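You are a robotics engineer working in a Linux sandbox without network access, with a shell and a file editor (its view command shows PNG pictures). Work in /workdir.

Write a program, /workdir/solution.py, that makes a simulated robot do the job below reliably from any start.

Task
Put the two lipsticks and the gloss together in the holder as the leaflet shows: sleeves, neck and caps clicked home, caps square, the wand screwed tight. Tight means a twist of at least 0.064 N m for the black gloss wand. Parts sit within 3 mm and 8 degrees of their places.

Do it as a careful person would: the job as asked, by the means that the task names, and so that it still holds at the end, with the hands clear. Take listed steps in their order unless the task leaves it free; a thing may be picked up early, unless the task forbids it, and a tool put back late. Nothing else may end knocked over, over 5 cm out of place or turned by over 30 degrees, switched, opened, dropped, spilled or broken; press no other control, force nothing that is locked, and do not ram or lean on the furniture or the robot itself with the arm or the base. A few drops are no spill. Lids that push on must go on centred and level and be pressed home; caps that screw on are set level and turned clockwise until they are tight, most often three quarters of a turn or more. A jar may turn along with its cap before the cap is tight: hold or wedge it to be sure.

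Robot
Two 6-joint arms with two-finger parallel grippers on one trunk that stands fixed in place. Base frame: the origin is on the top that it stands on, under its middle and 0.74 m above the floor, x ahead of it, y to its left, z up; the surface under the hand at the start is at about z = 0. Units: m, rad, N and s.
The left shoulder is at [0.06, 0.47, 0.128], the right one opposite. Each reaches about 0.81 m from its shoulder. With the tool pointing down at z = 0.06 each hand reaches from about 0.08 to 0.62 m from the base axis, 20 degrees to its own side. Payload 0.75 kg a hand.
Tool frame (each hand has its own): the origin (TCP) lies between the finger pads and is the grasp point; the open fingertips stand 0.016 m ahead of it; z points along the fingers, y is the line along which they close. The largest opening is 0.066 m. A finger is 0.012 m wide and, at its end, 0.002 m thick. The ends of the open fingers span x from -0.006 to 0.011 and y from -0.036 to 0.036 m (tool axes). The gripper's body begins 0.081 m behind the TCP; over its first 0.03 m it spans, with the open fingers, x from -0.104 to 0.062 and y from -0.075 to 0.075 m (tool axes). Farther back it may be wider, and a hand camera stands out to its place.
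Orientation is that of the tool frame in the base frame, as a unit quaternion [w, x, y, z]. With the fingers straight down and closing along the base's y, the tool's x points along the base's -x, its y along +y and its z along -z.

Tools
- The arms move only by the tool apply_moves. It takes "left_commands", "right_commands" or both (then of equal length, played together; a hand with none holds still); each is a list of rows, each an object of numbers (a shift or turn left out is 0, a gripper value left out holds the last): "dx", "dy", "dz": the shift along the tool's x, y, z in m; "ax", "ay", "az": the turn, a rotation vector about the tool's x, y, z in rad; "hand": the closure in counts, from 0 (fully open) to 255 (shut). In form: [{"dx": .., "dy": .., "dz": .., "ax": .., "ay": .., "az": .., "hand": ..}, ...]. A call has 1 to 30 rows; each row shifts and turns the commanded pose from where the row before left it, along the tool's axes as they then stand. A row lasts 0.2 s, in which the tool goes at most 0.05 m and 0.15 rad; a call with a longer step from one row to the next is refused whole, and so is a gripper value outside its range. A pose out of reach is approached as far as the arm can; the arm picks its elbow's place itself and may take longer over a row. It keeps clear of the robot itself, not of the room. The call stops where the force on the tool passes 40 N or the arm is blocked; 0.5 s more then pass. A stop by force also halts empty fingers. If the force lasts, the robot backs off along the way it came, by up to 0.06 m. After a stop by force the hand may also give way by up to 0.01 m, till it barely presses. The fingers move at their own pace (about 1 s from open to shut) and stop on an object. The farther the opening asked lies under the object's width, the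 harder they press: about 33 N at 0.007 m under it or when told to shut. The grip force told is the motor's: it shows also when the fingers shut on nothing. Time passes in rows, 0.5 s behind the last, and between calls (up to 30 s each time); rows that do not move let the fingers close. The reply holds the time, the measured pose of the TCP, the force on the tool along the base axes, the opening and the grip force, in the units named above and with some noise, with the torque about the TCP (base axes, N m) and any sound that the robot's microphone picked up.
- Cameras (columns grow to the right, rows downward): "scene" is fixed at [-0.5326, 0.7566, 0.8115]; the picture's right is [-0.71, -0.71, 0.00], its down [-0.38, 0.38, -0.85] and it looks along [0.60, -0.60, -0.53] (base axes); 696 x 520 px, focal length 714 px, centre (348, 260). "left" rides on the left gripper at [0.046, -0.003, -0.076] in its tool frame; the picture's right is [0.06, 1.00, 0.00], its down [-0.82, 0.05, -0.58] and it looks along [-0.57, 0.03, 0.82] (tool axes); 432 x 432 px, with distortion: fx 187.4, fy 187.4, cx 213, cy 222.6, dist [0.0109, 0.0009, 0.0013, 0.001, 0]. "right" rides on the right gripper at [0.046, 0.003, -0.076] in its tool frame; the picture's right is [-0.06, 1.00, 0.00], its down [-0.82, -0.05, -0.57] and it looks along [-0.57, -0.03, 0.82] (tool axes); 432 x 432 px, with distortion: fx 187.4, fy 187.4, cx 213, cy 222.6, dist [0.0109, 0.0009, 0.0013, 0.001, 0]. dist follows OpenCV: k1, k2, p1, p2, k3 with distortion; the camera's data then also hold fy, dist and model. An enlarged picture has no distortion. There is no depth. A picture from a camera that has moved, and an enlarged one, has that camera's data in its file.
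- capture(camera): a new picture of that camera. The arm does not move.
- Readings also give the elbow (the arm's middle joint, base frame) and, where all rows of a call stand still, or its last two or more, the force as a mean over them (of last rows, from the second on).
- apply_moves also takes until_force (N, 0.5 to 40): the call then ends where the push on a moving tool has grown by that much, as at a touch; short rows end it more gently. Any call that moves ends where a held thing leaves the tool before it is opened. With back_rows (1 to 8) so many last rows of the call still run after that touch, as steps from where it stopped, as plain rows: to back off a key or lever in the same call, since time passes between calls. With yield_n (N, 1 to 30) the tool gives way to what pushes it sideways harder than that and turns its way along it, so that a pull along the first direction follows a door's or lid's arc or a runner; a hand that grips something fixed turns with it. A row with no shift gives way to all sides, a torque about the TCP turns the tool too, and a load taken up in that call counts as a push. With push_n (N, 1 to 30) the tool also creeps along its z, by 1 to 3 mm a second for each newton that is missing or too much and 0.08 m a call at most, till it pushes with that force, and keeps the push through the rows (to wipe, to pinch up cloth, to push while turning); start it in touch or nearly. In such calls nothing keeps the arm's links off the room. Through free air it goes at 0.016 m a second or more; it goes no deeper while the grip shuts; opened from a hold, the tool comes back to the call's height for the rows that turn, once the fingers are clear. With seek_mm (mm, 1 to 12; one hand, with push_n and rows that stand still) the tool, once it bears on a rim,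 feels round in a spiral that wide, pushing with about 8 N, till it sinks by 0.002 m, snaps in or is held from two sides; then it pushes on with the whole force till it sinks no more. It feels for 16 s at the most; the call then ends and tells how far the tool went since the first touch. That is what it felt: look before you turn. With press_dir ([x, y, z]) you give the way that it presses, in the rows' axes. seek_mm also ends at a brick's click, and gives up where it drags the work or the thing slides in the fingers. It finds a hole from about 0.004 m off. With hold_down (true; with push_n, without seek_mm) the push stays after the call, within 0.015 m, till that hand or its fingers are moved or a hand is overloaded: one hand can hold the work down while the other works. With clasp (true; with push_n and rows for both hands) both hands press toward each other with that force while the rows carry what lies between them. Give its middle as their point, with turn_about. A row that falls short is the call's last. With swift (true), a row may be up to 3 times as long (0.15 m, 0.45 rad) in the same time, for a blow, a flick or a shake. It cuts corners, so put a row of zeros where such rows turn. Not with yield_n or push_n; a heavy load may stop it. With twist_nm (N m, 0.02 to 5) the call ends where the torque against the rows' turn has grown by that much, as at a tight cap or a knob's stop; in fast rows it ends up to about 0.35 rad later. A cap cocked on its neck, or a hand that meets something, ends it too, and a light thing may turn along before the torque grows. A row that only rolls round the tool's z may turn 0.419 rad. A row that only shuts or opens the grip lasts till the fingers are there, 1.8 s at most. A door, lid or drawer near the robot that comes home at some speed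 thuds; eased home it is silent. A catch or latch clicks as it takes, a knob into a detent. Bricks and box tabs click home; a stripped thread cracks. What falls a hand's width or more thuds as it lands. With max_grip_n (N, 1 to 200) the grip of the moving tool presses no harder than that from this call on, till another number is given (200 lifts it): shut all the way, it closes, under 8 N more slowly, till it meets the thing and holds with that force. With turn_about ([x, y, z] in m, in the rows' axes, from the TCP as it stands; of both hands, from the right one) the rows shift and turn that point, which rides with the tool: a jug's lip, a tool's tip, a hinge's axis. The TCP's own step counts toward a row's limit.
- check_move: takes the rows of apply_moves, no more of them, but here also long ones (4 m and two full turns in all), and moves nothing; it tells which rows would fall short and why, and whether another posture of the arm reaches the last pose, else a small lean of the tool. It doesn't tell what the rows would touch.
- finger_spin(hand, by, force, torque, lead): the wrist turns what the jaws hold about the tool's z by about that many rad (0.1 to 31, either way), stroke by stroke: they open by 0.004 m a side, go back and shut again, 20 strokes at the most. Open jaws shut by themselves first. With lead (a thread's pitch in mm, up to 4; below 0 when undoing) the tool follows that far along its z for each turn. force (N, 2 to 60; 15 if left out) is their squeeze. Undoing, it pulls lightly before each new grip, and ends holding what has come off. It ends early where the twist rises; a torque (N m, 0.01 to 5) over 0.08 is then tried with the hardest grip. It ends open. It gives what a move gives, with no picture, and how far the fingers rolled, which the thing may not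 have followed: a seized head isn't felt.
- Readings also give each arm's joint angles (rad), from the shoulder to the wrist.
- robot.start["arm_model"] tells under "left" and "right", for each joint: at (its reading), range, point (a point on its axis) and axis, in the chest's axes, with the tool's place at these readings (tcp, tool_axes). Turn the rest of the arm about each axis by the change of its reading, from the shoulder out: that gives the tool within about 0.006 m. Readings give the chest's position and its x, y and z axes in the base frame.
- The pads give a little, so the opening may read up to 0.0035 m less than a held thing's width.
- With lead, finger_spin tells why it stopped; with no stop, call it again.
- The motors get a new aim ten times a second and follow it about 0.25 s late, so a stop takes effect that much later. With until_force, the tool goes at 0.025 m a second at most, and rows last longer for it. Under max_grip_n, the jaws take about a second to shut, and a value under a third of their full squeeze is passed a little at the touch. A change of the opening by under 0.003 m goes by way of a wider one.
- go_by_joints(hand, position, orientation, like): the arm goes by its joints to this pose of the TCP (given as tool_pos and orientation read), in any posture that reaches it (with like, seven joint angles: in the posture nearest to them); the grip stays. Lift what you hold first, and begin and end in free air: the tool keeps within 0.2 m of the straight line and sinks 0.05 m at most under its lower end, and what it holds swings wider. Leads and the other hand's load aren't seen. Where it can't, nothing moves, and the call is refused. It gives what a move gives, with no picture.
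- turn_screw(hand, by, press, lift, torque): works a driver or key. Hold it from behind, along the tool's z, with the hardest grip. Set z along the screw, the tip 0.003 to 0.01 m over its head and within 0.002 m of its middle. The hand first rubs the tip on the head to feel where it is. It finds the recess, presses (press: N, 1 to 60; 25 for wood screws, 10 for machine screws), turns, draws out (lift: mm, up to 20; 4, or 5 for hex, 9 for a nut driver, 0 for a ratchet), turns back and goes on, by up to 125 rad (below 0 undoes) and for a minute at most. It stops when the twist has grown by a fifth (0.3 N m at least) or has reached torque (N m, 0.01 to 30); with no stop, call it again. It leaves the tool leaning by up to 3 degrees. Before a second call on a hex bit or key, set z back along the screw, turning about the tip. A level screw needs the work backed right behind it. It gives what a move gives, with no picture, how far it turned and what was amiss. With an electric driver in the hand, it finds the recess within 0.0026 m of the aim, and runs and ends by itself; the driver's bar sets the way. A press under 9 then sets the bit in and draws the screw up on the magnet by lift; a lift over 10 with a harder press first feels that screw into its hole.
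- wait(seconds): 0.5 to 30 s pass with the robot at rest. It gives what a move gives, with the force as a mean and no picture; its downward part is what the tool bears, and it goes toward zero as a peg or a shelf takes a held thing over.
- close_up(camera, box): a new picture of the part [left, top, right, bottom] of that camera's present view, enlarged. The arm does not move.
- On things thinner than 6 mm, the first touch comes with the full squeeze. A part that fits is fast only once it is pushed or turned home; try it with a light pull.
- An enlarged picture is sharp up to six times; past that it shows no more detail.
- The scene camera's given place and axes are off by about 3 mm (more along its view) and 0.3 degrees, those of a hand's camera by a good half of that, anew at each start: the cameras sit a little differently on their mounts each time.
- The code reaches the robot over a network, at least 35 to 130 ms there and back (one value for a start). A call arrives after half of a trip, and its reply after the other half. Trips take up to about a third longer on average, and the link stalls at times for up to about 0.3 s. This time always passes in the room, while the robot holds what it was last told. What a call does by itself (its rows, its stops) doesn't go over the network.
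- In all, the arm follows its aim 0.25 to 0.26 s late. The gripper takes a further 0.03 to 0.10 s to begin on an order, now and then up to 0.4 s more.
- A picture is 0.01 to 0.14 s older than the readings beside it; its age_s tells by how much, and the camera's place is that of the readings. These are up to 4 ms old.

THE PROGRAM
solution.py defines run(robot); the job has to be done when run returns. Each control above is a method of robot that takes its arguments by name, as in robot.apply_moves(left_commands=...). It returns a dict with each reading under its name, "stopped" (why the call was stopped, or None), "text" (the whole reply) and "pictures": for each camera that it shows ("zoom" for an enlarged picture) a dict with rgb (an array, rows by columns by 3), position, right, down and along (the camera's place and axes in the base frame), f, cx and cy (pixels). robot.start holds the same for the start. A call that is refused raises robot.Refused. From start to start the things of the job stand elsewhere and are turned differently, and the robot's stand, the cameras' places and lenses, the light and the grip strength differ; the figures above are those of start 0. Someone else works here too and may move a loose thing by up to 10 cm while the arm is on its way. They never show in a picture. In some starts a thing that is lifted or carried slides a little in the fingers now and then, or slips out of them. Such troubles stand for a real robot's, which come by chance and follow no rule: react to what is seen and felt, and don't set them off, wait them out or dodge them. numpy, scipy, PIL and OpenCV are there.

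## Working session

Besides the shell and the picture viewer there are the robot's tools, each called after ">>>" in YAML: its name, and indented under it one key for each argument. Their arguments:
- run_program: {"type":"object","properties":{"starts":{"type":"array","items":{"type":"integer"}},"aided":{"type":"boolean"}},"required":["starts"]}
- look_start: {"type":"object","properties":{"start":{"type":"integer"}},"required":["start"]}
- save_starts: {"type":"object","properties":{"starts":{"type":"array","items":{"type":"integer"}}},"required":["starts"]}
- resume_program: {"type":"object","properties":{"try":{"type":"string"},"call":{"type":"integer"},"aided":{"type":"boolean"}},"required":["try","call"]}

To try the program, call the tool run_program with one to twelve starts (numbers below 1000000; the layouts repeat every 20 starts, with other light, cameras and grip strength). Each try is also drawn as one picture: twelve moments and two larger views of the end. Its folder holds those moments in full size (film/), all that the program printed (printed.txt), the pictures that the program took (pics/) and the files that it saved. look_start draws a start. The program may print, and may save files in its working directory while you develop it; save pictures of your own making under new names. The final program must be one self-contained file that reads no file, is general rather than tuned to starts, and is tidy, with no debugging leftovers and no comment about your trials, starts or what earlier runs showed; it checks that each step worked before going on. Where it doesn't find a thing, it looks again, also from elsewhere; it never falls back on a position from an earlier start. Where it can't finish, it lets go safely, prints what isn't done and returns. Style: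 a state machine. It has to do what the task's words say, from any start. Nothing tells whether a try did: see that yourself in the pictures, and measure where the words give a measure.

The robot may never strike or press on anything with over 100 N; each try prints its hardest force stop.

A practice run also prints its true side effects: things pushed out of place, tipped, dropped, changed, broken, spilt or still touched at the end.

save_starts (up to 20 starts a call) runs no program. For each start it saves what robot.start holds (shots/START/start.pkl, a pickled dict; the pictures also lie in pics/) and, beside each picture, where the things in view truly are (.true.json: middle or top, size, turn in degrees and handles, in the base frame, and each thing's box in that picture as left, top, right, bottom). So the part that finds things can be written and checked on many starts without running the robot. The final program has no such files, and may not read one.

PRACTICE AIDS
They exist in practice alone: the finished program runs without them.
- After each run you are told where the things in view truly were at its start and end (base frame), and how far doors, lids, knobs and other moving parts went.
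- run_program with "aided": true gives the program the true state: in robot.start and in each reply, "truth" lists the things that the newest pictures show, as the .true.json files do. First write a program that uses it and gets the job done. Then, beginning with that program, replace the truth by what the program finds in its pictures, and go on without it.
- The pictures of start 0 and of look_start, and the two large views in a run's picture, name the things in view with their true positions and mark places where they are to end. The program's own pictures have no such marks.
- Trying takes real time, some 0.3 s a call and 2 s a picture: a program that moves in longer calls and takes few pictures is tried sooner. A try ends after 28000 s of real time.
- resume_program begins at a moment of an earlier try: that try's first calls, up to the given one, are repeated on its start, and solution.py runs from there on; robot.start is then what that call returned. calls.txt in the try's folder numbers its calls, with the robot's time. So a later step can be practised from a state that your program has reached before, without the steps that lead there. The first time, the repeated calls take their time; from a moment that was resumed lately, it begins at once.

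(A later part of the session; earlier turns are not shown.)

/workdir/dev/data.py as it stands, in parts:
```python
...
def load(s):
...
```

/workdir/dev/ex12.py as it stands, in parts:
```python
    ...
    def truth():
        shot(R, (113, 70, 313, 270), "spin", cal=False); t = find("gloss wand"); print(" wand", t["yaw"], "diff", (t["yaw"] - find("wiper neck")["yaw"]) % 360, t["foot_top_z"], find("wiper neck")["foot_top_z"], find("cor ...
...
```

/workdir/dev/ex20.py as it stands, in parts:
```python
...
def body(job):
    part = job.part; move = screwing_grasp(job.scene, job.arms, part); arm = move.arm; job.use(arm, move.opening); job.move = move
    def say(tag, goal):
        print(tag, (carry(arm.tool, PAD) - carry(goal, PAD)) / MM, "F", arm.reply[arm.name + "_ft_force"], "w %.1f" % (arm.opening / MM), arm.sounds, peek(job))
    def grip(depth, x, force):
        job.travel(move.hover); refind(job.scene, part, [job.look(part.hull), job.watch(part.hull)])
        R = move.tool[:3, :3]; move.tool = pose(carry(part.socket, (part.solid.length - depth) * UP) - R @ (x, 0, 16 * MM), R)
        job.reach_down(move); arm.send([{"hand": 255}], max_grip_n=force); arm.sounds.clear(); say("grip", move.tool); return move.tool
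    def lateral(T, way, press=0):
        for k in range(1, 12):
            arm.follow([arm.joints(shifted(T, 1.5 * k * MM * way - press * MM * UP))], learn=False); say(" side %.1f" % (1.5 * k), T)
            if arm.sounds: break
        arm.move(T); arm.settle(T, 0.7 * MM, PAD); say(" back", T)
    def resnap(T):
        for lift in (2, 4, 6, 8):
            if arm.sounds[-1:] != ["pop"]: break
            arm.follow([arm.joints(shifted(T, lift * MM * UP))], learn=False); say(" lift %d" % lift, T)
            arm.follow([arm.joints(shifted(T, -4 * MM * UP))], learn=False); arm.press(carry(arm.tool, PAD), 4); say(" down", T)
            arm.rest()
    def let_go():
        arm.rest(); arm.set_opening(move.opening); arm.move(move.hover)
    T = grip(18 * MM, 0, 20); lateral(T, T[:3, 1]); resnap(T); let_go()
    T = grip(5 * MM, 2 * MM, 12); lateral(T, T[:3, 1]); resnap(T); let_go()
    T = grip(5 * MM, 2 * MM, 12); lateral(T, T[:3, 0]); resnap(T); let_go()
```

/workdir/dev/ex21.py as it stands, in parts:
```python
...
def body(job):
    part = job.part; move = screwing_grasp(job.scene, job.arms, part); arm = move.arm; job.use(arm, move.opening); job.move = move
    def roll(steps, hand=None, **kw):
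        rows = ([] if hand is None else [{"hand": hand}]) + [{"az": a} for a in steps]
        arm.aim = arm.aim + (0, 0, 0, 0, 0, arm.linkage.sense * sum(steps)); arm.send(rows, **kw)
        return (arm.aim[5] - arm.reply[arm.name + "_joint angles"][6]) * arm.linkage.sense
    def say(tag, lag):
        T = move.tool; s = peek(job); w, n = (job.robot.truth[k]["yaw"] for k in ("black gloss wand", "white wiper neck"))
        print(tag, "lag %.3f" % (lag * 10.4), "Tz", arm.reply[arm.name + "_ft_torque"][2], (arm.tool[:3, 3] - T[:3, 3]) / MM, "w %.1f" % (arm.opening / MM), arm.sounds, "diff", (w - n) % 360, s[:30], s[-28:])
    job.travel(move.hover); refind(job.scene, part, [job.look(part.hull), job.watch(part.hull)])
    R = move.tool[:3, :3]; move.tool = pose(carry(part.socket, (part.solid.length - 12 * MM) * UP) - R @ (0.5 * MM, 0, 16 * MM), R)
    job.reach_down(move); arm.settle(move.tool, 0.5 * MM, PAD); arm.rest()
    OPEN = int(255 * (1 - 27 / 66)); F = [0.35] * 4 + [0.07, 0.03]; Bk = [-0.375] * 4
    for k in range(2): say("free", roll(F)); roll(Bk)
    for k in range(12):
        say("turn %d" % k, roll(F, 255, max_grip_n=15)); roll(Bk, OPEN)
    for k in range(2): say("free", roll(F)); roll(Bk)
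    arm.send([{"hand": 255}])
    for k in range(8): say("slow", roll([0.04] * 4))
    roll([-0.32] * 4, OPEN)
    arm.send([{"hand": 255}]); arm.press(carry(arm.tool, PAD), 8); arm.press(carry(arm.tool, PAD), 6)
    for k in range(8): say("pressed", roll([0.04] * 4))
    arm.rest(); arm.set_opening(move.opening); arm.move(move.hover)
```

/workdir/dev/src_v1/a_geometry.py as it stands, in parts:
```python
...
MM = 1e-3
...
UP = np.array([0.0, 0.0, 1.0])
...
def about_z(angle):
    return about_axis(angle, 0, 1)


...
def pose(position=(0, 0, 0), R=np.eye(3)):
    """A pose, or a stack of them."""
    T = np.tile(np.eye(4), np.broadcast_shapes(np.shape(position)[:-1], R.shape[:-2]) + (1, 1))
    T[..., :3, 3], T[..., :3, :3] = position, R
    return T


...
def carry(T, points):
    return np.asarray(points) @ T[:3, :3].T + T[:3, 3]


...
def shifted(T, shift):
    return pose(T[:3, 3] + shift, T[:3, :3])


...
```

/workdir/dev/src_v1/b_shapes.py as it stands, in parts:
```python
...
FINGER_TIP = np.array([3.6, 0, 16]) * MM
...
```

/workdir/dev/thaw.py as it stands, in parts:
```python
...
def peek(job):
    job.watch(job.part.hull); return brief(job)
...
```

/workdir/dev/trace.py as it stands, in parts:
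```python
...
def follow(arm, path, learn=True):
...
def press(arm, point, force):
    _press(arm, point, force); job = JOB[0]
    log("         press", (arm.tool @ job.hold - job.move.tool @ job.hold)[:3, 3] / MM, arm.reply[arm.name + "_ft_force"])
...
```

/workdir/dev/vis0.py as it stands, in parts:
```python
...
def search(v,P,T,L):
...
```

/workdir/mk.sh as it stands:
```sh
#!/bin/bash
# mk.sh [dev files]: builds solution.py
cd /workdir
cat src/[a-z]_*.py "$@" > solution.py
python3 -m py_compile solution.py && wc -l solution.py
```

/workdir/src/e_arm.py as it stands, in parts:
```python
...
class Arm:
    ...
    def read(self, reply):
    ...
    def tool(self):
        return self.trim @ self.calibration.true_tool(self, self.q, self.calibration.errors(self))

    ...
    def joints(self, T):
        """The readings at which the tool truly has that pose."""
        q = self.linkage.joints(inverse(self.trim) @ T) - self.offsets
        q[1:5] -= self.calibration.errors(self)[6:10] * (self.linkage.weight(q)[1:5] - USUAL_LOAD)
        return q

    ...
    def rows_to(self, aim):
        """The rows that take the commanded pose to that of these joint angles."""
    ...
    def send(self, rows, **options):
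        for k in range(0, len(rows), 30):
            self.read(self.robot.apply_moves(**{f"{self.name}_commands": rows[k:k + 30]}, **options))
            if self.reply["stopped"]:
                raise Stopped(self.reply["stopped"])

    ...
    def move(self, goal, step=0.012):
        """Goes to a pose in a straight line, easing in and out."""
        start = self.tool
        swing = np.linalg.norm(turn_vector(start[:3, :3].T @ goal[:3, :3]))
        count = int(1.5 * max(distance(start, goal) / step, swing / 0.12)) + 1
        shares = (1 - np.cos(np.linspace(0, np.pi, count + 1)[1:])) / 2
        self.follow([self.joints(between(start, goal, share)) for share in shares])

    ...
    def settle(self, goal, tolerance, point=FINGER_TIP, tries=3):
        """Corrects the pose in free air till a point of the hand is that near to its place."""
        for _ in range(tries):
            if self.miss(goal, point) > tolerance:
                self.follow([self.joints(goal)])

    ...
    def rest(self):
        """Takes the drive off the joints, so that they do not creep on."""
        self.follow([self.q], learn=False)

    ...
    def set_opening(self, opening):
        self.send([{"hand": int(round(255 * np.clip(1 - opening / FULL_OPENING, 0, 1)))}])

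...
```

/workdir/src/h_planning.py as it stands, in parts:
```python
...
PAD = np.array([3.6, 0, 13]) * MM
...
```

```bash
cd /workdir && cat runs/029_start222/printed.txt | cut -c1-170 | head -14
```

```text
free lag 0.037 Tz 0.01 [1.1 0.1 1.6] w 29.2 [] diff 307.0 wand [-0.3  0.   0. ] t0 y112.  [-0.3  0.  -0. ] t0 y-179.0
free lag 0.089 Tz 0.05 [0.8 0.9 2. ] w 29.2 [] diff 307.0 wand [-0.3  0.   0. ] t0 y112.  [-0.3  0.  -0. ] t0 y-179.0
turn 0 lag 0.110 Tz 0.02 [1.1 0.6 2.2] w 17.9 [] diff 224.0 wand [0.7 0.  0. ] t1 y27.0 ne e [-0.3  0.   1. ] t1 y178.0
turn 1 lag 0.110 Tz 0.07 [1.4 0.6 2.3] w 17.9 [] diff 138.0 wand [0.7 0.  0. ] t1 y-59.0 n e [-0.3  0.   1. ] t1 y178.0
turn 2 lag 0.089 Tz 0.07 [1.5 0.7 2.6] w 18.2 [] diff 53.0 wand [ 0.7  0.  -1. ] t1 y-144 tube [0.7 0.  1. ] t1 y178.0
turn 3 lag 0.047 Tz 0.06 [1.3 0.8 2.6] w 17.6 [] diff 329.0 wand [ 0.6  0.  -1. ] t1 y132. e [-0.4  0.   1. ] t1 y178.0
turn 4 lag 0.110 Tz 0.09 [1.3 0.6 2.6] w 17.8 [] diff 244.0 wand [ 0.6  0.  -2. ] t1 y47.0 e [-0.4  0.   1. ] t1 y178.0
turn 5 lag 0.110 Tz 0.0 [1.2 0.4 3. ] w 17.7 [] diff 159.0 wand [ 0.6  0.  -2. ] t1 y-38. e [-0.4  0.   1. ] t1 y178.0
turn 6 lag 0.141 Tz 0.03 [1.7 0.5 3.1] w 17.7 [] diff 74.0 wand [ 0.6  0.  -3. ] t1 y-123 tube [0.6 0.  1. ] t1 y178.0
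turn 7 lag 0.089 Tz 0.04 [1.8 0.4 3.1] w 18.1 [] diff 349.0 wand [ 0.6  0.  -3. ] t1 y152. tube [0.6 0.  1. ] t1 y178.0
turn 8 lag 0.182 Tz 0.1 [1.7 1.2 3.4] w 17.7 [] diff 307.0 wand [-0.4  1.  -3. ] t1 y86.0 e [-0.4  0.  -0. ] t1 y178.0
turn 9 lag 0.089 Tz 0.08 [1.7 0.9 3.4] w 17.6 [] diff 307.0 wand [-0.4  0.  -4. ] t0 y52.0 e [-0.4  0.  -0. ] t0 y178.0
turn 10 lag 0.162 Tz 0.12 [1.7 1.1 3.5] w 17.7 [] diff 307.0 wand [-0.4  0.  -4. ] t0 y18.0 e [-0.4  0.  -0. ] t0 y178.0
turn 11 lag 0.068 Tz 0.1 [0.8 1.1 2.8] w 17.5 [] diff 307.0 wand [ 0.6  1.  -4. ] t1 y-17. e [-0.4  0.  -0. ] t1 y178.0
```

```bash
cd /workdir && python3 - <<'E'
s=open('dev/ex21.py').read()
a=s.index("    for k in range(2): say(\"free\"")
s=s[:a]+'''    for k in range(8):
        roll(F, 255, max_grip_n=15); roll(Bk, OPEN)
    def series(tag, steps, n):
        out = []
        for k in range(n):
            lag = roll(steps); peek(job); w, nk = (job.robot.truth[k]["yaw"] for k in ("black gloss wand", "white wiper neck"))
            out.append("%d/%d:%.0f" % ((w - nk) % 360, nk, lag * 1040))
        print(tag, *out, arm.sounds)
    series("free", [0.03] * 2, 8); series("freeback", [-0.03] * 2, 8)
    arm.send([{"hand": 255}], max_grip_n=25)
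    series("in", [0.03] * 2, 22); series("out", [-0.03] * 2, 14)
    series("in fast", [0.3], 4); series("out", [-0.03] * 2, 14)
    series("in medium", [0.1] * 3, 4); series("out", [-0.03] * 2, 14)
    arm.rest(); arm.set_opening(move.opening); arm.move(move.hover)
'''
open('dev/ex22.py','w').write(s)
E
./mk.sh dev/trace.py dev/blob.py dev/thaw.py dev/ex22.py
```

```text
2129 solution.py
```

>>> resume_program:
  try: "026_start222"
  call: 392
  aided: true

```text
start 222: the program ran to its end; ended at 656 s after 205 calls; force stops 0; side effects: none; picture: runs/030_start222/film.png
truly, at the start (base frame, m): garnet lipstick case middle [0.372, 0.2, 0.02], turned 31.0 degrees; garnet lipstick bullet middle [0.37, -0.122, 0.026], turned 139.0 degrees; petal lipstick case middle [0.127, -0.021, 0.012], turned -28.0 degrees; petal lipstick bullet middle [0.153, 0.103, 0.018], turned -139.0 degrees; coral gloss tube middle [0.438, -0.183, 0.033], turned -152.0 degrees; gold twist sleeve middle [0.386, 0.028, 0.032], turned 132.0 degrees; garnet lipstick cap middle [0.353, 0.107, 0.034], turned 89.0 degrees; silver twist sleeve middle [0.161, 0.231, 0.024], turned -112.0 degrees; petal lipstick cap middle [0.32, 0.252, 0.034], turned 81.0 degrees; white wiper neck middle [0.173, -0.062, 0.011], turned -179.0 degrees; black gloss wand middle [0.38, -0.225, 0.06], turned 90.0 degrees; steel lipstick holder middle [0.29, -0.01, 0.019], turned -90.0 degrees; green work board middle [0.3, -0.01, 0.035], turned -90.0 degrees; lip set leaflet middle [0.565, -0.01, 0.133], turned -90.0 degrees; white wash cloth middle [0.255, -0.442, 0.019]
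truly, at the end (base frame, m): garnet lipstick case middle [0.29, 0.048, 0.03], turned 0.0 degrees; petal lipstick case middle [0.29, -0.01, 0.03], turned -90.0 degrees; coral gloss tube middle [0.29, -0.068, 0.051], turned -178.0 degrees; garnet lipstick cap middle [0.29, 0.048, 0.068], turned 90.0 degrees; petal lipstick cap middle [0.29, -0.01, 0.068], turned -1.0 degrees; white wiper neck middle [0.29, -0.068, 0.087], turned 145.0 degrees; black gloss wand middle [0.29, -0.068, 0.078], turned 92.0 degrees; steel lipstick holder middle [0.29, -0.01, 0.019], turned -90.0 degrees; green work board middle [0.3, -0.01, 0.035], turned -90.0 degrees; lip set leaflet middle [0.565, -0.01, 0.133], turned -90.0 degrees; white wash cloth middle [0.255, -0.442, 0.019]
free 349/163:7 349/163:11 349/163:8 349/163:14 349/163:3 349/163:3 349/163:9 349/163:6 []
freeback 349/163:-2 349/163:-1 349/163:-3 349/163:-1 349/163:-1 349/163:-4 349/163:-1 349/163:0 []
in 345/163:7 342/163:11 339/163:12 335/163:11 332/163:6 329/162:10 328/160:11 328/157:10 327/154:16 327/151:6 326/148:12 326/145:16 326/141:5 326/138:9 327/134:11 326/131:8 326/128:16 327/124:11 326/121:14 326/118:11 326/114:13 326/111:9 []
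out 326/114:-2 326/117:-2 326/120:-8 326/124:-5 326/127:-8 327/130:-5 327/133:-7 327/137:-1 327/140:-2 328/143:-2 328/146:-8 328/149:-4 330/151:-4 333/151:-7 []
in fast 324/144:19 316/135:20 310/124:20 307/112:18 []
out 307/115:1 307/118:-4 307/121:-6 308/124:-3 307/128:-9 307/131:-10 307/135:-5 307/138:-6 307/142:-1 307/145:-5 308/148:-6 307/152:-1 308/155:-2 307/159:-5 []
in medium 307/143:21 307/126:19 307/111:19 307/98:11 []
out 307/101:1 308/104:-1 307/108:-6 307/111:-6 307/115:-3 307/118:-2 307/122:-5 307/125:-4 308/128:-3 307/132:-3 308/135:-2 307/139:-3 307/142:-3 307/146:-2 []
```

```bash
cd /workdir && python3 - <<'E'
s=open('dev/ex20.py').read()
a=s.index("    def resnap(T):")
s=s[:a]+'''    T = grip(18 * MM, 0, 20); lateral(T, T[:3, 1])
    arm.rest(); arm.set_opening(move.opening); arm.move(move.hover)
    T = grip(15 * MM, 3.6 * MM, 200); arm.sounds.append("pop")
    for lift in (10, 14, 22):
        arm.move(shifted(T, lift * MM * UP), step=5 * MM); arm.settle(shifted(T, lift * MM * UP), 0.6 * MM, FINGER_TIP + 50 * MM * UP); say(" lift %d" % lift, T)
        for level in np.arange(lift - 4, -6, -4):
            arm.follow([arm.joints(shifted(T, level * MM * UP))], learn=False); say("  level %d" % level, T)
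        for k in range(3): arm.press(carry(arm.tool, PAD), 5)
        say(" down", T); arm.rest()
        if arm.sounds[-1] == "snap": break
    arm.rest(); arm.set_opening(move.opening); arm.move(move.hover)
'''
open('dev/ex23.py','w').write(s)
E
./mk.sh dev/trace.py dev/blob.py dev/thaw.py dev/ex23.py
```

```text
2126 solution.py
```

>>> resume_program:
  try: "026_start222"
  call: 392
  aided: true

```text
start 222: the program ran to its end; ended at 554 s after 91 calls; force stops 0; side effects: none; picture: runs/031_start222/film.png
truly, at the start (base frame, m): garnet lipstick case middle [0.372, 0.2, 0.02], turned 31.0 degrees; garnet lipstick bullet middle [0.37, -0.122, 0.026], turned 139.0 degrees; petal lipstick case middle [0.127, -0.021, 0.012], turned -28.0 degrees; petal lipstick bullet middle [0.153, 0.103, 0.018], turned -139.0 degrees; coral gloss tube middle [0.438, -0.183, 0.033], turned -152.0 degrees; gold twist sleeve middle [0.386, 0.028, 0.032], turned 132.0 degrees; garnet lipstick cap middle [0.353, 0.107, 0.034], turned 89.0 degrees; silver twist sleeve middle [0.161, 0.231, 0.024], turned -112.0 degrees; petal lipstick cap middle [0.32, 0.252, 0.034], turned 81.0 degrees; white wiper neck middle [0.173, -0.062, 0.011], turned -179.0 degrees; black gloss wand middle [0.38, -0.225, 0.06], turned 90.0 degrees; steel lipstick holder middle [0.29, -0.01, 0.019], turned -90.0 degrees; green work board middle [0.3, -0.01, 0.035], turned -90.0 degrees; lip set leaflet middle [0.565, -0.01, 0.133], turned -90.0 degrees; white wash cloth middle [0.255, -0.442, 0.019]
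truly, at the end (base frame, m): garnet lipstick case middle [0.29, 0.048, 0.03], turned 0.0 degrees; petal lipstick case middle [0.29, -0.01, 0.03], turned -90.0 degrees; coral gloss tube middle [0.29, -0.068, 0.051], turned -180.0 degrees; garnet lipstick cap middle [0.29, 0.048, 0.068], turned 90.0 degrees; petal lipstick cap middle [0.29, -0.01, 0.068], turned -1.0 degrees; white wiper neck middle [0.29, -0.068, 0.087], turned 166.0 degrees; black gloss wand middle [0.29, -0.068, 0.082], turned 113.0 degrees; steel lipstick holder middle [0.29, -0.01, 0.019], turned -90.0 degrees; green work board middle [0.3, -0.01, 0.035], turned -90.0 degrees; lip set leaflet middle [0.565, -0.01, 0.133], turned -90.0 degrees; white wash cloth middle [0.255, -0.442, 0.019]
 [ 0.1  0.5 -0.1] F [0.4, 1.5, 6.6] w 17.1 ['pop'] wand [-0.4  1.   1. ] t0 y113.0 neck [-0.4  1.   1. ] t0 y166.0 tube [-0.4  0.  -0. ] t0 y180.0
 down [-0.2  0.3 -2.4] F [3.3, 5.3, 24.0] w 17.1 ['pop'] wand [-0.4  1.  -1. ] t0 y113.0 neck [-0.4  1.   0. ] t0 y166.0 tube [-0.4  0.  -0. ] t0 y180.0
 lift 14 [-0.3  0.2 14. ] F [2.7, 5.2, -0.4] w 17.1 ['pop'] wand [-0.4  0.  15. ] t0 y113.0 neck [-0.4  0.  15. ] t0 y166.0 tube [-0.4  0.  -0. ] t0 y-180.0
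  level 10 [-0.4  0.5  9.6] F [-0.1, 0.2, 3.5] w 17.1 ['pop'] wand [-0.4  1.  11. ] t0 y113.0 neck [-0.4  1.  11. ] t0 y166.0 tube [-0.4  0.  -0. ] t0 y-180.0
  level 6 [-0.3  0.4  5.9] F [0.6, 1.5, 4.1] w 17.1 ['pop'] wand [-0.4  1.   7. ] t0 y113.0 neck [-0.4  1.   7. ] t0 y166.0 tube [-0.4  0.  -0. ] t0 y-180.0
  level 2 [-0.2  0.3  1.9] F [0.2, 0.5, 3.0] w 17.1 ['pop'] wand [-0.4  1.   3. ] t0 y113.0 neck [-0.4  1.   3. ] t0 y166.0 tube [-0.4  0.  -0. ] t0 y-180.0
  level -2 [-0.   0.9 -1.5] F [0.4, 1.5, 5.7] w 17.1 ['pop'] wand [-0.4  1.   0. ] t0 y113.0 neck [-0.4  1.   0. ] t0 y166.0 tube [-0.4  0.  -0. ] t1 y-180.0
 down [-0.1  0.4 -2.4] F [5.4, 9.4, 27.2] w 17.1 ['pop'] wand [-0.4  1.  -1. ] t0 y113.0 neck [-0.4  0.   0. ] t0 y166.0 tube [-0.4  0.  -0. ] t0 y180.0
 lift 22 [-0.1  0.  21.5] F [0.5, 0.8, -6.1] w 17.1 ['pop'] wand [-0.4  0.  23. ] t0 y113.0 neck [-0.4  0.  23. ] t0 y166.0 tube [-0.4  0.  -0. ] t0 y-180.0
  level 18 [-1.4 -0.4 17.2] F [1.9, 1.4, 3.7] w 17.1 ['pop'] wand [-1.4  0.  18. ] t0 y113.0 neck [-1.4  0.  18. ] t0 y166.0 tube [-0.4  0.  -0. ] t0 y-180.0
  level 14 [-1.5 -0.6 13.8] F [-0.8, 1.9, 5.0] w 17.1 ['pop'] wand [-1.4  0.  15. ] t0 y113.0 neck [-1.4  0.  15. ] t0 y166.0 tube [-0.4  0.  -0. ] t0 y-180.0
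  level 10 [-0.9 -0.1 10.7] F [-0.3, 1.5, 4.3] w 17.1 ['pop'] wand [-1.4  0.  12. ] t0 y113.0 neck [-1.4  0.  12. ] t0 y166.0 tube [-0.4  0.  -0. ] t0 y-180.0
  level 6 [-0.9  0.1  6.9] F [0.0, 1.6, 5.1] w 17.1 ['pop'] wand [-1.4  0.   9. ] t0 y113.0 neck [-1.4  0.   9. ] t0 y166.0 tube [-0.4  0.  -0. ] t0 y-180.0
  level 2 [-0.5  0.5  2.2] F [0.0, 1.5, 4.1] w 17.1 ['pop'] wand [-0.4  1.   4. ] t0 y113.0 neck [-0.4  1.   4. ] t0 y166.0 tube [-0.4  0.  -0. ] t1 y-180.0
  level -2 [-0.1  1.1 -0.9] F [0.7, 2.6, 7.1] w 17.1 ['pop'] wand [-0.4  1.   1. ] t0 y113.0 neck [-0.4  1.   1. ] t0 y166.0 tube [-0.4  1.  -0. ] t1 y-180.0
 down [-0.2  0.3 -2.3] F [3.9, 9.9, 26.3] w 17.1 ['pop'] wand [-0.4  0.  -1. ] t0 y113.0 neck [-0.4  0.   0. ] t0 y166.0 tube [-0.4  0.  -0. ] t0 y-180.0
```

```bash
cd /workdir && python3 - <<'E'
s=open('dev/ex20.py').read()
a=s.index("    def lateral(T")
s=s[:a]+'''    def lateral(T, way, n=6):
        for k in range(1, n + 1):
            arm.follow([arm.joints(shifted(T, 1.5 * k * MM * way))], learn=False)
            if arm.sounds: break
        say(" side %.1f" % (1.5 * k), T)
        arm.move(T); arm.settle(T, 0.7 * MM, PAD)
    def down(T, lift):
        arm.move(shifted(T, lift * MM * UP), step=5 * MM); arm.settle(shifted(T, lift * MM * UP), 0.6 * MM, FINGER_TIP + 50 * MM * UP); say(" lift %d" % lift, T)
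        for level in np.arange(lift - 4, -6, -4): arm.follow([arm.joints(shifted(T, level * MM * UP))], learn=False)
        for k in range(3): arm.press(carry(arm.tool, PAD), 5)
        say(" down", T); arm.rest()
    T = grip(18 * MM, 0, 20); lateral(T, T[:3, 1])
    arm.rest(); arm.set_opening(move.opening); arm.move(move.hover)
    T = grip(15 * MM, 1 * MM, 200)
    down(T, 45); lateral(T, T[:3, 1])
    arm.follow([arm.joints(shifted(T, -3 * MM * UP))], learn=False); arm.press(carry(arm.tool, PAD), 5)
    arm.aim = arm.aim + (0, 0, 0, 0, 0, -arm.linkage.sense * 0.8); arm.send([{"az": -0.2}] * 4); say("undone", T)
    T = T @ pose(R=about_z(-0.8)); arm.rest()
    arm.move(shifted(T, 12 * MM * UP), step=5 * MM); say("lifted", T)
    down(T, 12); lateral(T, T[:3, 1])
    arm.rest(); arm.set_opening(move.opening); arm.move(move.hover)
'''
open('dev/ex23.py','w').write(s)
E
./mk.sh dev/trace.py dev/blob.py dev/thaw.py dev/ex23.py
```

```text
2131 solution.py
```

>>> resume_program:
  try: "026_start222"
  call: 392
  aided: true

```text
start 222: the program ran to its end; ended at 566 s after 95 calls; force stops 0; side effects: none; picture: runs/032_start222/film.png
truly, at the start (base frame, m): garnet lipstick case middle [0.372, 0.2, 0.02], turned 31.0 degrees; garnet lipstick bullet middle [0.37, -0.122, 0.026], turned 139.0 degrees; petal lipstick case middle [0.127, -0.021, 0.012], turned -28.0 degrees; petal lipstick bullet middle [0.153, 0.103, 0.018], turned -139.0 degrees; coral gloss tube middle [0.438, -0.183, 0.033], turned -152.0 degrees; gold twist sleeve middle [0.386, 0.028, 0.032], turned 132.0 degrees; garnet lipstick cap middle [0.353, 0.107, 0.034], turned 89.0 degrees; silver twist sleeve middle [0.161, 0.231, 0.024], turned -112.0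 degrees; petal lipstick cap middle [0.32, 0.252, 0.034], turned 81.0 degrees; white wiper neck middle [0.173, -0.062, 0.011], turned -179.0 degrees; black gloss wand middle [0.38, -0.225, 0.06], turned 90.0 degrees; steel lipstick holder middle [0.29, -0.01, 0.019], turned -90.0 degrees; green work board middle [0.3, -0.01, 0.035], turned -90.0 degrees; lip set leaflet middle [0.565, -0.01, 0.133], turned -90.0 degrees; white wash cloth middle [0.255, -0.442, 0.019]
truly, at the end (base frame, m): garnet lipstick case middle [0.29, 0.048, 0.03], turned 0.0 degrees; petal lipstick case middle [0.29, -0.01, 0.03], turned -90.0 degrees; coral gloss tube middle [0.29, -0.068, 0.051], turned -180.0 degrees; garnet lipstick cap middle [0.29, 0.048, 0.068], turned 90.0 degrees; petal lipstick cap middle [0.29, -0.01, 0.068], turned -1.0 degrees; white wiper neck middle [0.29, -0.068, 0.088], turned -156.0 degrees; black gloss wand middle [0.29, -0.068, 0.083], turned 154.0 degrees; steel lipstick holder middle [0.29, -0.01, 0.019], turned -90.0 degrees; green work board middle [0.3, -0.01, 0.035], turned -90.0 degrees; lip set leaflet middle [0.565, -0.01, 0.133], turned -90.0 degrees; white wash cloth middle [0.255, -0.442, 0.019]
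grip [-0.1  0.2 -0. ] F [3.0, 4.6, 5.6] w 17.6 [] wand [-0.3  0.   0. ] t0 y112.0 neck [-0.3  0.   0. ] t0 y165.0 tube [-0.3  0.  -0. ] t0 y-179.0
 side 4.5 [-3.4 -2.2  1.2] F [8.9, 13.5, 1.3] w 17.6 ['pop'] wand [-3.3 -2.   2. ] t0 y112.0 neck [-3.3 -2.   1. ] t1 y165.0 tube [-1.3 -1.   1. ] t4 y180.0
grip [ 0.1  0.5 -0.1] F [-0.8, 0.7, 1.6] w 17.4 [] wand [0.7 1.  1. ] t1 y112.0 neck [0.7 1.  1. ] t1 y164.0 tube [-0.3  0.  -0. ] t0 y-180.0
 lift 45 [-0.4 -0.7 45. ] F [-0.7, 1.8, -5.9] w 17.4 [] wand [-0.3  0.  47. ] t1 y112.0 neck [-0.3  0.  47. ] t1 y165.0 tube [-0.3  0.  -0. ] t0 y-180.0
 down [ 0.4  0.1 -2.8] F [2.5, 7.0, 22.1] w 17.4 [] wand [ 0.7  0.  -1. ] t0 y110.0 neck [0.7 0.  0. ] t0 y165.0 tube [-0.3  0.  -0. ] t0 y180.0
 side 9.0 [-5.7 -3.4  0.9] F [10.4, 14.0, 1.7] w 17.4 [] wand [-6.4 -3.   3. ] t1 y110.0 neck [-6.4 -3.   3. ] t1 y164.0 tube [-2.4 -2.   1. ] t6 y180.0
undone [ 1.6  2.  -2.3] F [-0.3, -0.2, 11.5] w 17.4 [] wand [-0.4  0.   0. ] t0 y155.0 neck [-0.4  0.   0. ] t0 y-155.0 tube [-0.4  0.  -0. ] t0 y-178.0
lifted [ 1.   0.5 12. ] F [1.7, 1.3, -6.1] w 17.4 [] wand [ 0.6  1.  14. ] t0 y155.0 neck [ 0.6  1.  14. ] t0 y-154.0 tube [-0.4  0.  -0. ] t0 y-178.0
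 lift 12 [-0.   0.  12.3] F [1.9, 3.7, 2.8] w 17.4 [] wand [-0.4  0.  14. ] t0 y156.0 neck [-0.4  0.  14. ] t0 y-154.0 tube [-0.4  0.  -0. ] t0 y-178.0
 down [ 0.  -0.1 -3. ] F [2.6, 5.5, 21.1] w 17.4 [] wand [-0.4  0.  -1. ] t0 y155.0 neck [-0.4  0.   0. ] t0 y-154.0 tube [-0.4  0.  -0. ] t0 y-179.0
 side 9.0 [-2.1 -7.1  0.4] F [7.7, 16.1, -0.2] w 17.4 [] wand [-2.4 -7.   3. ] t1 y155.0 neck [-2.4 -7.   3. ] t1 y-155.0 tube [-1.4 -3.   1. ] t7 y-180.0
```

```bash
cd /workdir && python3 - <<'E'
s=open('dev/ex21.py').read()
a=s.index("    for k in range(2): say(\"free\"")
s=s[:a]+'''    q0 = arm.q[5]
    def stroke(step, twist):
        before, aim = arm.q.copy(), arm.aim.copy(); n = int(round(1.2 / step)); stop = ""
        try: roll([step] * n, 255, max_grip_n=15, **({"twist_nm": twist} if twist else {}))
        except Stopped as e: stop = re.search(r"row \\d+", str(e))[0]
        peek(job); w, nk = (job.robot.truth[k]["yaw"] for k in ("black gloss wand", "white wiper neck"))
        print("step %.1f twist %.3f" % (step, twist), stop, "rolled %.2f" % (arm.q[5] - before[5]), "diff %d neck %d" % ((w - nk) % 360, nk), (arm.tool[:3, 3] - move.tool[:3, 3]) / MM, arm.sounds)
        arm.set_opening(0.027)
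        if stop: arm.send(arm.rows_to(aim))
        else: roll([-0.4] * 3)
    for step, twist in [(0.3, 0.064), (0.3, 0.08), (0.2, 0.064), (0.2, 0.08), (0.4, 0.08), (0.1, 0.064)] + [(0.3, 0)] * 7: stroke(step, twist)
    for step in (0.1, 0.2, 0.3):
        for twist in (0.064, 0.08, 0.1, 0.13): stroke(step, twist)
    stroke(0.3, 0)
    arm.rest(); arm.set_opening(move.opening); arm.move(move.hover)
'''
open('dev/ex24.py','w').write(s)
E
./mk.sh dev/trace.py dev/blob.py dev/thaw.py dev/ex24.py
```

```text
2130 solution.py
```

>>> resume_program:
  try: "026_start222"
  call: 392
  aided: true

```text
start 222: the program ran to its end; ended at 651 s after 119 calls; force stops 0; side effects: none; picture: runs/033_start222/film.png
truly, at the start (base frame, m): garnet lipstick case middle [0.372, 0.2, 0.02], turned 31.0 degrees; garnet lipstick bullet middle [0.37, -0.122, 0.026], turned 139.0 degrees; petal lipstick case middle [0.127, -0.021, 0.012], turned -28.0 degrees; petal lipstick bullet middle [0.153, 0.103, 0.018], turned -139.0 degrees; coral gloss tube middle [0.438, -0.183, 0.033], turned -152.0 degrees; gold twist sleeve middle [0.386, 0.028, 0.032], turned 132.0 degrees; garnet lipstick cap middle [0.353, 0.107, 0.034], turned 89.0 degrees; silver twist sleeve middle [0.161, 0.231, 0.024], turned -112.0 degrees; petal lipstick cap middle [0.32, 0.252, 0.034], turned 81.0 degrees; white wiper neck middle [0.173, -0.062, 0.011], turned -179.0 degrees; black gloss wand middle [0.38, -0.225, 0.06], turned 90.0 degrees; steel lipstick holder middle [0.29, -0.01, 0.019], turned -90.0 degrees; green work board middle [0.3, -0.01, 0.035], turned -90.0 degrees; lip set leaflet middle [0.565, -0.01, 0.133], turned -90.0 degrees; white wash cloth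 middle [0.255, -0.442, 0.019]
truly, at the end (base frame, m): garnet lipstick case middle [0.29, 0.048, 0.03], turned 0.0 degrees; petal lipstick case middle [0.29, -0.01, 0.03], turned -90.0 degrees; coral gloss tube middle [0.29, -0.068, 0.051], turned 180.0 degrees; garnet lipstick cap middle [0.29, 0.048, 0.068], turned 90.0 degrees; petal lipstick cap middle [0.29, -0.01, 0.068], turned -1.0 degrees; white wiper neck middle [0.29, -0.068, 0.087], turned -84.0 degrees; black gloss wand middle [0.29, -0.068, 0.078], turned -137.0 degrees; steel lipstick holder middle [0.29, -0.01, 0.019], turned -90.0 degrees; green work board middle [0.3, -0.01, 0.035], turned -90.0 degrees; lip set leaflet middle [0.565, -0.01, 0.133], turned -90.0 degrees; white wash cloth middle [0.255, -0.442, 0.019]
step 0.3 twist 0.064  rolled 1.19 diff 241 neck 163 [-0.   0.1  0.5] []
step 0.3 twist 0.080  rolled 1.18 diff 173 neck 163 [-0.2  0.   0.7] []
step 0.2 twist 0.064  rolled 1.18 diff 105 neck 163 [-0.2  0.3  1.5] []
step 0.2 twist 0.080  rolled 1.18 diff 37 neck 163 [0.5 0.9 2.6] []
step 0.4 twist 0.080  rolled 1.18 diff 329 neck 163 [0.6 0.7 2.7] []
step 0.1 twist 0.064  rolled 1.18 diff 261 neck 163 [0.5 0.3 3.1] []
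step 0.3 twist 0.000  rolled 1.18 diff 194 neck 163 [0.5 0.5 3.1] []
step 0.3 twist 0.000  rolled 1.18 diff 126 neck 163 [0.4 0.7 3. ] []
step 0.3 twist 0.000  rolled 1.17 diff 58 neck 163 [0.8 0.6 3.5] []
step 0.3 twist 0.000  rolled 1.18 diff 349 neck 163 [0.9 0.6 3.4] []
step 0.3 twist 0.000  rolled 1.17 diff 311 neck 146 [0.7 0.7 3.2] []
step 0.3 twist 0.000  rolled 1.17 diff 307 neck 118 [0.7 0.9 3.2] []
step 0.3 twist 0.000  rolled 1.17 diff 307 neck 87 [0.1 0.6 2.6] []
step 0.1 twist 0.064 row 4 rolled 0.10 diff 307 neck 83 [-0.6  0.8  2.8] []
step 0.1 twist 0.080  rolled 1.19 diff 307 neck 25 [0.9 1.8 4.1] []
step 0.1 twist 0.100  rolled 1.18 diff 307 neck -29 [0.9 1.  5.7] []
step 0.1 twist 0.130  rolled 1.18 diff 307 neck -87 [1.2 1.3 6.9] []
step 0.2 twist 0.064  rolled 1.18 diff 307 neck -84 [ 1.1  2.  10.1] []
step 0.2 twist 0.080  rolled 1.17 diff 307 neck -84 [ 1.2  1.8 10.5] []
step 0.2 twist 0.100  rolled 1.18 diff 307 neck -84 [ 0.9  1.8 10.6] []
step 0.2 twist 0.130  rolled 1.19 diff 307 neck -84 [ 0.8  1.6 10.9] []
step 0.3 twist 0.064  rolled 1.18 diff 307 neck -84 [ 1.1  1.  11. ] []
step 0.3 twist 0.080  rolled 1.17 diff 307 neck -84 [ 1.6  1.6 11.9] []
step 0.3 twist 0.100  rolled 1.19 diff 307 neck -84 [ 1.2  1.6 11.8] []
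step 0.3 twist 0.130  rolled 1.18 diff 307 neck -84 [ 0.9  1.4 11.8] []
step 0.3 twist 0.000  rolled 1.18 diff 307 neck -84 [ 0.9  1.1 12. ] []
```

```bash
cd /workdir && grep -h -A3 "seek [0-9]* s" runs/026_start2*/trace.txt | cut -c1-150 | grep -v "^--" | head -70
```

```text
     seek 9 s [-0.1  0.1 -0.6] ["left joints allow a turn about the tool's z of: [2.443, -3.491]", 'the left tool went since the first touch: [-0.001,
        move 4 [ 0.8 -2.  10. ] [-1.2 -0.6 -0.1]
[73 t145] check garnet case
     refind True score 0.58 shift [-0.3 -0.2 -0.2] [289.   48.4  29.8] tilt 0 | true tilt 0 err [-0.3 -0.1 -0.2] yaw err 0 true 0.0 agree [ 0 68 71] [
     seek 5 s [ 0.6 -0.  -0.5] ["left joints allow a turn about the tool's z of: [2.443, -3.491]", 'the left tool went since the first touch: [-0.0006
        move 4 [ 1.2 -2.2 14.1] [-1.4 -0.7  0.1]
[97 t177] check petal case
     refind True score 0.63 shift [ 0.1 -0.2 -0.1] [289.5  -9.9  29.9] tilt 0 | true tilt 0 err [ 0.1 -0.2 -0.1] yaw err 1 true 0.0 agree [ 0 84 84] [
     seek 6 s [ 1.1  3.4 -0.3] ["right joints allow a turn about the tool's z of: [3.491, -2.443]", 'the right tool went since the first touch: [0.000
        move 5 [-0.1  1.   9.8] [ 1.3 -0.7  0.2]
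[123 t213] check gloss tube
     refind True score 0.67 shift [ 0.  -0.1  0.2] [289.6 -67.5  51.2] tilt 0 | true tilt 0 err [-0.1 -0.2  0.2] yaw err -2 true 0.0 agree [ 0 78 94] 
     seek 7 s [3.6 1.3 1.8] ["right joints allow a turn about the tool's z of: [2.967, -2.967]", 'the right tool went since the first touch: [0.0021, 
        move 5 [-0.3  0.8  9.7] [ 1.1 -0.8 -0. ]
[482 t634] check gloss wand
     refind True score 0.59 shift [-0.1  0.  -4.9] [289.8 -67.2  77.1] tilt 0 | true tilt 0 err [-0.1  0.1 -4.9] <<< agree [  0  80 100] [74 83  0]
     seek 4 s [-0.1  0.  -0.2] ["right joints allow a turn about the tool's z of: [3.491, -2.443]", 'the right tool went since the first touch: [-0.00
        move 4 [ 0.6  2.  12.6] [ 1.4 -0.9 -0.1]
[73 t133] check garnet case
     refind True score 0.53 shift [ 0.3  0.1 -0. ] [289.6  -4.2  30. ] tilt 0 | true tilt 0 err [ 0.7 -1.  -0. ] yaw err -0 true 0.0 agree [  0  84 10
     seek 8 s [ 0.9  1.3 10.6] ["right joints allow a turn about the tool's z of: [3.491, -2.443]", 'the right tool went since the first touch: [-0.00
        move 2 [-0.2  2.1 10.1] [ 1.3 -0.4 -0.2]
[99 t163] bring petal case
        travel 7 [1.3 0.5 5.8] [ 0.6 -0.4  0.2]
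     seek 4 s [ 0.2  1.6 -1. ] ["right joints allow a turn about the tool's z of: [3.491, -2.443]", 'the right tool went since the first touch: [-0.00
        move 4 [0.4 1.7 8.5] [ 1.1 -0.9 -0. ]
[114 t180] check petal case
     refind True score 0.61 shift [ 0.2 -0.   0.2] [289.1 -62.1  30.2] tilt 0 | true tilt 0 err [ 0.5 -1.   0.2] yaw err -1 true 0.0 agree [ 0 88 97] 
     seek 8 s [-0.5  0.1 -0.2] ["left joints allow a turn about the tool's z of: [2.443, -3.491]", 'the left tool went since the first touch: [-0.0021
        move 4 [ 1.3 -1.6 11.5] [-1.1 -0.9 -0.2]
[74 t149] check garnet case
     refind True score 0.60 shift [-0.1  0.  -0. ] [298.9  50.   30. ] tilt 0 | true tilt 0 err [-0.   0.2 -0. ] yaw err -0 true 0.0 agree [ 0 87 61] 
     seek 8 s [-0.1 -0.4 -1.2] ["right joints allow a turn about the tool's z of: [3.491, -2.443]", 'the right tool went since the first touch: [-0.00
        move 4 [ 1.   2.7 14.3] [ 1.3 -0.7  0.1]
[103 t190] check petal case
     refind True score 0.63 shift [ 0.  -0.3 -0. ] [299.6  -8.3  30. ] tilt 0 | true tilt 0 err [ 0.  -0.3 -0. ] yaw err -0 true 0.0 agree [ 0 98 71] 
     seek 9 s [ 1.9 -2.4 -1.6] ["right joints allow a turn about the tool's z of: [0.873, -5.061]", 'the right tool went since the first touch: [0.0, 
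        move 4 [ 1.2  1.6 17.5] [ 1.7 -0.9 -0. ]
[252 t376] check garnet bullet
     refind True score 0.56 shift [ 0.1 -0.1  0. ] [299.6  49.7  70. ] tilt 0 | true tilt 0 err [-0.9  0.1  0. ] agree [  0 100  55] [89 87  0]
     seek 4 s [ 0.2 -1.8 -0. ] ["left joints allow a turn about the tool's z of: [2.443, -3.491]", 'the left tool went since the first touch: [-0.0007
        move 5 [ 0.9 -0.8 14.7] [-1.3 -0.6  0. ]
[411 t617] check petal cap
     refind True score 0.79 shift [ 0.1 -0.2  0.5] [300.1  -8.2  68. ] tilt 0 | true tilt 0 err [ 0.1 -0.1 -0. ] yaw err 0 true 0.0 agree [ 0 86 82] [
```

```bash
cd /workdir && sed -n '/choose gloss wand/,/screw gloss wand/p' runs/026_start220/trace.txt | cut -c1-230 | grep -v "  level" | head -70; python3 - <<'E'
import pickle
D=pickle.load(open('runs/026_start221/calls.pkl','rb'))
for i,(n,kw,r) in enumerate(D['calls']):
    if isinstance(r,dict) and 'out of reach' in r['text']:
        print(i+1,[l for l in r['text'].split('\n') if not l.startswith(('left','chest','truth'))], [k for k in r if not k.startswith(('left','right'))]); break
E
```

```text
[393 t508] choose gloss wand
     pick right c0.0 pad [ 379.2 -224.    88.1] hd 40 tilt -0 roll 0 op 31
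[393 t508] approach gloss wand
        travel 6 [0.8 1.4 1.6] [ 0.2 -0.  -0.2]
     refind True score 0.52 shift [-0.1  0.2  0.8] [ 379.2 -223.8   59.9] tilt 0 | true tilt 0 err [-0.7  0.  -0.1] agree [ 50   0 100]
[397 t512] grasp gloss wand
        settle 1 [-0.5 -0.4 -0.2] [ 0.1  0.2 -0. ]
        move 7 [-0.1 -0.4 -0.3] [-0.3  0.1 -0.2]
        move 10 [ -5.1   2.2 -29. ] [-2.   3.7  0.1]
     width 17.6
[401 t519] bring gloss wand
   #402 apply_moves stopped: stopped in row 3 (right hand): the force on the tool passed its limit at 40 N (the readings are from after the stop); the commanded pose is now the measured one heard: None
[402 t520] recover gloss wand
        move 5 [-0.7  0.9 10.5] [ 1.3 -1.4  0.1]
[405 t525] survey gloss wand
        travel 13 [1.9 0.7 2.4] [0.4 0.  0.4]
        travel 5 [-1.1  0.9  1. ] [ 0.2 -0.3 -0. ]
        travel 15 [ 1.   0.2 -0. ] [-0.  -0.  -0.3]
        travel 7 [-0.   1.7 -0.6] [ 0.1 -0.2  0.1]
        travel 29 [-0.1 -1.1 -0.5] [-0.1  0.2  0.1]
        travel 38 [-2.4 -1.4  0.3] [-0.2  0.2 -0.4]
        travel 33 [-0.  -0.1 -2.2] [-0.1  0.5 -0.5]
        travel 5 [-1.9  1.7 -2.2] [0.2 0.3 0.3]
        travel 15 [ 1.8 -0.8  1.8] [-0.4 -0.   0.5]
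        travel 7 [ 0.7 -1.1  0.8] [-0.2 -0.2  0.1]
        travel 28 [ 0.8  1.3 -0.2] [ 0.   0.2 -0.1]
     gloss wand [ 380.  -223.9   56.2] tilt 0 | true tilt 3 err [ 2.  -2.  -4.8] <<< score 0.53 margin 0  socket
     leaflet [162.8  30.4   0. ] board [299.9  -8.9   0.8 289.8  -8.9   0.4] cpu 12
[451 t582] choose gloss wand
     pick right c0.0 pad [ 380.  -223.9   85.2] hd 37 tilt 0 roll 0 op 31
[451 t582] approach gloss wand
        travel 38 [-0.6  0.7 -0.3] [ 0.1 -0.   0.3]
        travel 21 [-1.5 -2.   0.3] [-0.1  0.   0.3]
     refind True score 0.49 shift [-0.3  0.4  0.4] [ 379.7 -223.6   56.5] tilt 0 | true tilt 3 err [ 1.7 -1.7 -4.5] <<< agree [ 35   0 100]
[458 t602] grasp gloss wand
        settle 1 [-0.6 -0.5  0. ] [-0.   0.1 -0.2]
        move 7 [1.2 0.7 1.7] [ 0.2 -0.2 -0.2]
        settle 1 [ 0.2 -0.1  0.5] [ 0.   0.1 -0.2]
        move 10 [ -6.4   5.8 -29.5] [-1.9  3.7  0.5]
     width 17.9
[463 t610] bring gloss wand
   #464 apply_moves stopped: stopped in row 3 (right hand): the force on the tool passed its limit at 40 N (the readings are from after the stop); the commanded pose is now the measured one heard: None
[464 t611] recover gloss wand
        move 5 [-0.1  2.1 14.6] [ 1.6 -1.7  0.4]
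[466 t614] bring gloss wand
        travel 7 [-0.5  1.6  3.6] [ 0.6 -0.1  0.2]
     to right c0.0 pad [289.9 -66.9 111.5] hd 60 tilt -0 roll -0 op 27 | kept d[-7.7 -0.7  0.3] r[ 0.5 -4.7  0. ] slid d[-16.   -0.1  -0. ] r[  0.  -13.4   0. ] [ 91.8 115.6] [276.  227.8]
     held [293.  -61.6 157.5] tilt 5 | true tilt 4 err [0.1 2.4 2.5] <<<
[470 t616] bring gloss wand
        travel 4 [-1.2  0.7  1.7] [0.5 0.1 0. ]
     to right c0.1 pad [288.6 -68.9 112.1] hd 60 tilt -6 roll 1 op 27 | kept d[-1.8 -0.3 -0.3] r[ 0.2 -0.9  0. ] slid d[-7.2 -0.1 -0.2] r[ 0.1 -8.2  0. ] [ 81.3 104.3] [283.1 221.4]
     held [289.8 -65.5 155.8] tilt 1 | true tilt 3 err [0.9 3.7 2.8] <<<
[474 t619] insert gloss wand
        move 2 [0.6 1.1 0.6] [ 0.2 -0.1  0. ]
        settle 1 [-0.   0.3  0. ] [-0.1 -0.1  0. ]
   #479 apply_moves stopped: stopped in row 5 (right hand): it sank and bears again, or is held from two sides; the commanded pose is now the measured one heard: None
     seek 7 s [3.6 1.3 1.8] ["right joints allow a turn about the tool's z of: [2.967, -2.967]", 'the right tool went since the first touch: [0.0021, -0.0005, -0.0593]', 'stops so far: 2, the hardest at 40 N']
        move 5 [-0.3  0.8  9.7] [ 1.1 -0.8 -0. ]
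[482 t634] check gloss wand
     refind True score 0.59 shift [-0.1  0.  -4.9] [289.8 -67.2  77.1] tilt 0 | true tilt 0 err [-0.1  0.1 -4.9] <<< agree [  0  80 100] [74 83  0]
[485 t634] screw gloss wand
123 ['time_s: 204.2', 'right_tool_pos: [0.1019, -0.2862, 0.0617]', 'right_orientation: [0.412, -0.053, 0.906, 0.076]', 'right_ft_force: [2.3, -1.6, 2.5]', 'right_ft_torque: [0.02, 0.11, 0.05]', 'right_width: 0.0303', 'right_grip_force: 0.1', 'right_joint angles: [2.194, -0.18, 0.0, 2.693, -0.857, 1.204, 2.641]', 'right_elbow: [0.0581, -0.4648, 0.4357]', "right hand out of reach, approached as far as the arm can: row 4 (row 4: the arm would meet the robot's body; short by 0.008 m and 0.052 rad)", "right joints allow a turn about the tool's z of: [0.0, -2.094]"] ['stopped', 'text', 'time_s', 'chest position', 'chest axes', 'truth', 'pictures']
```

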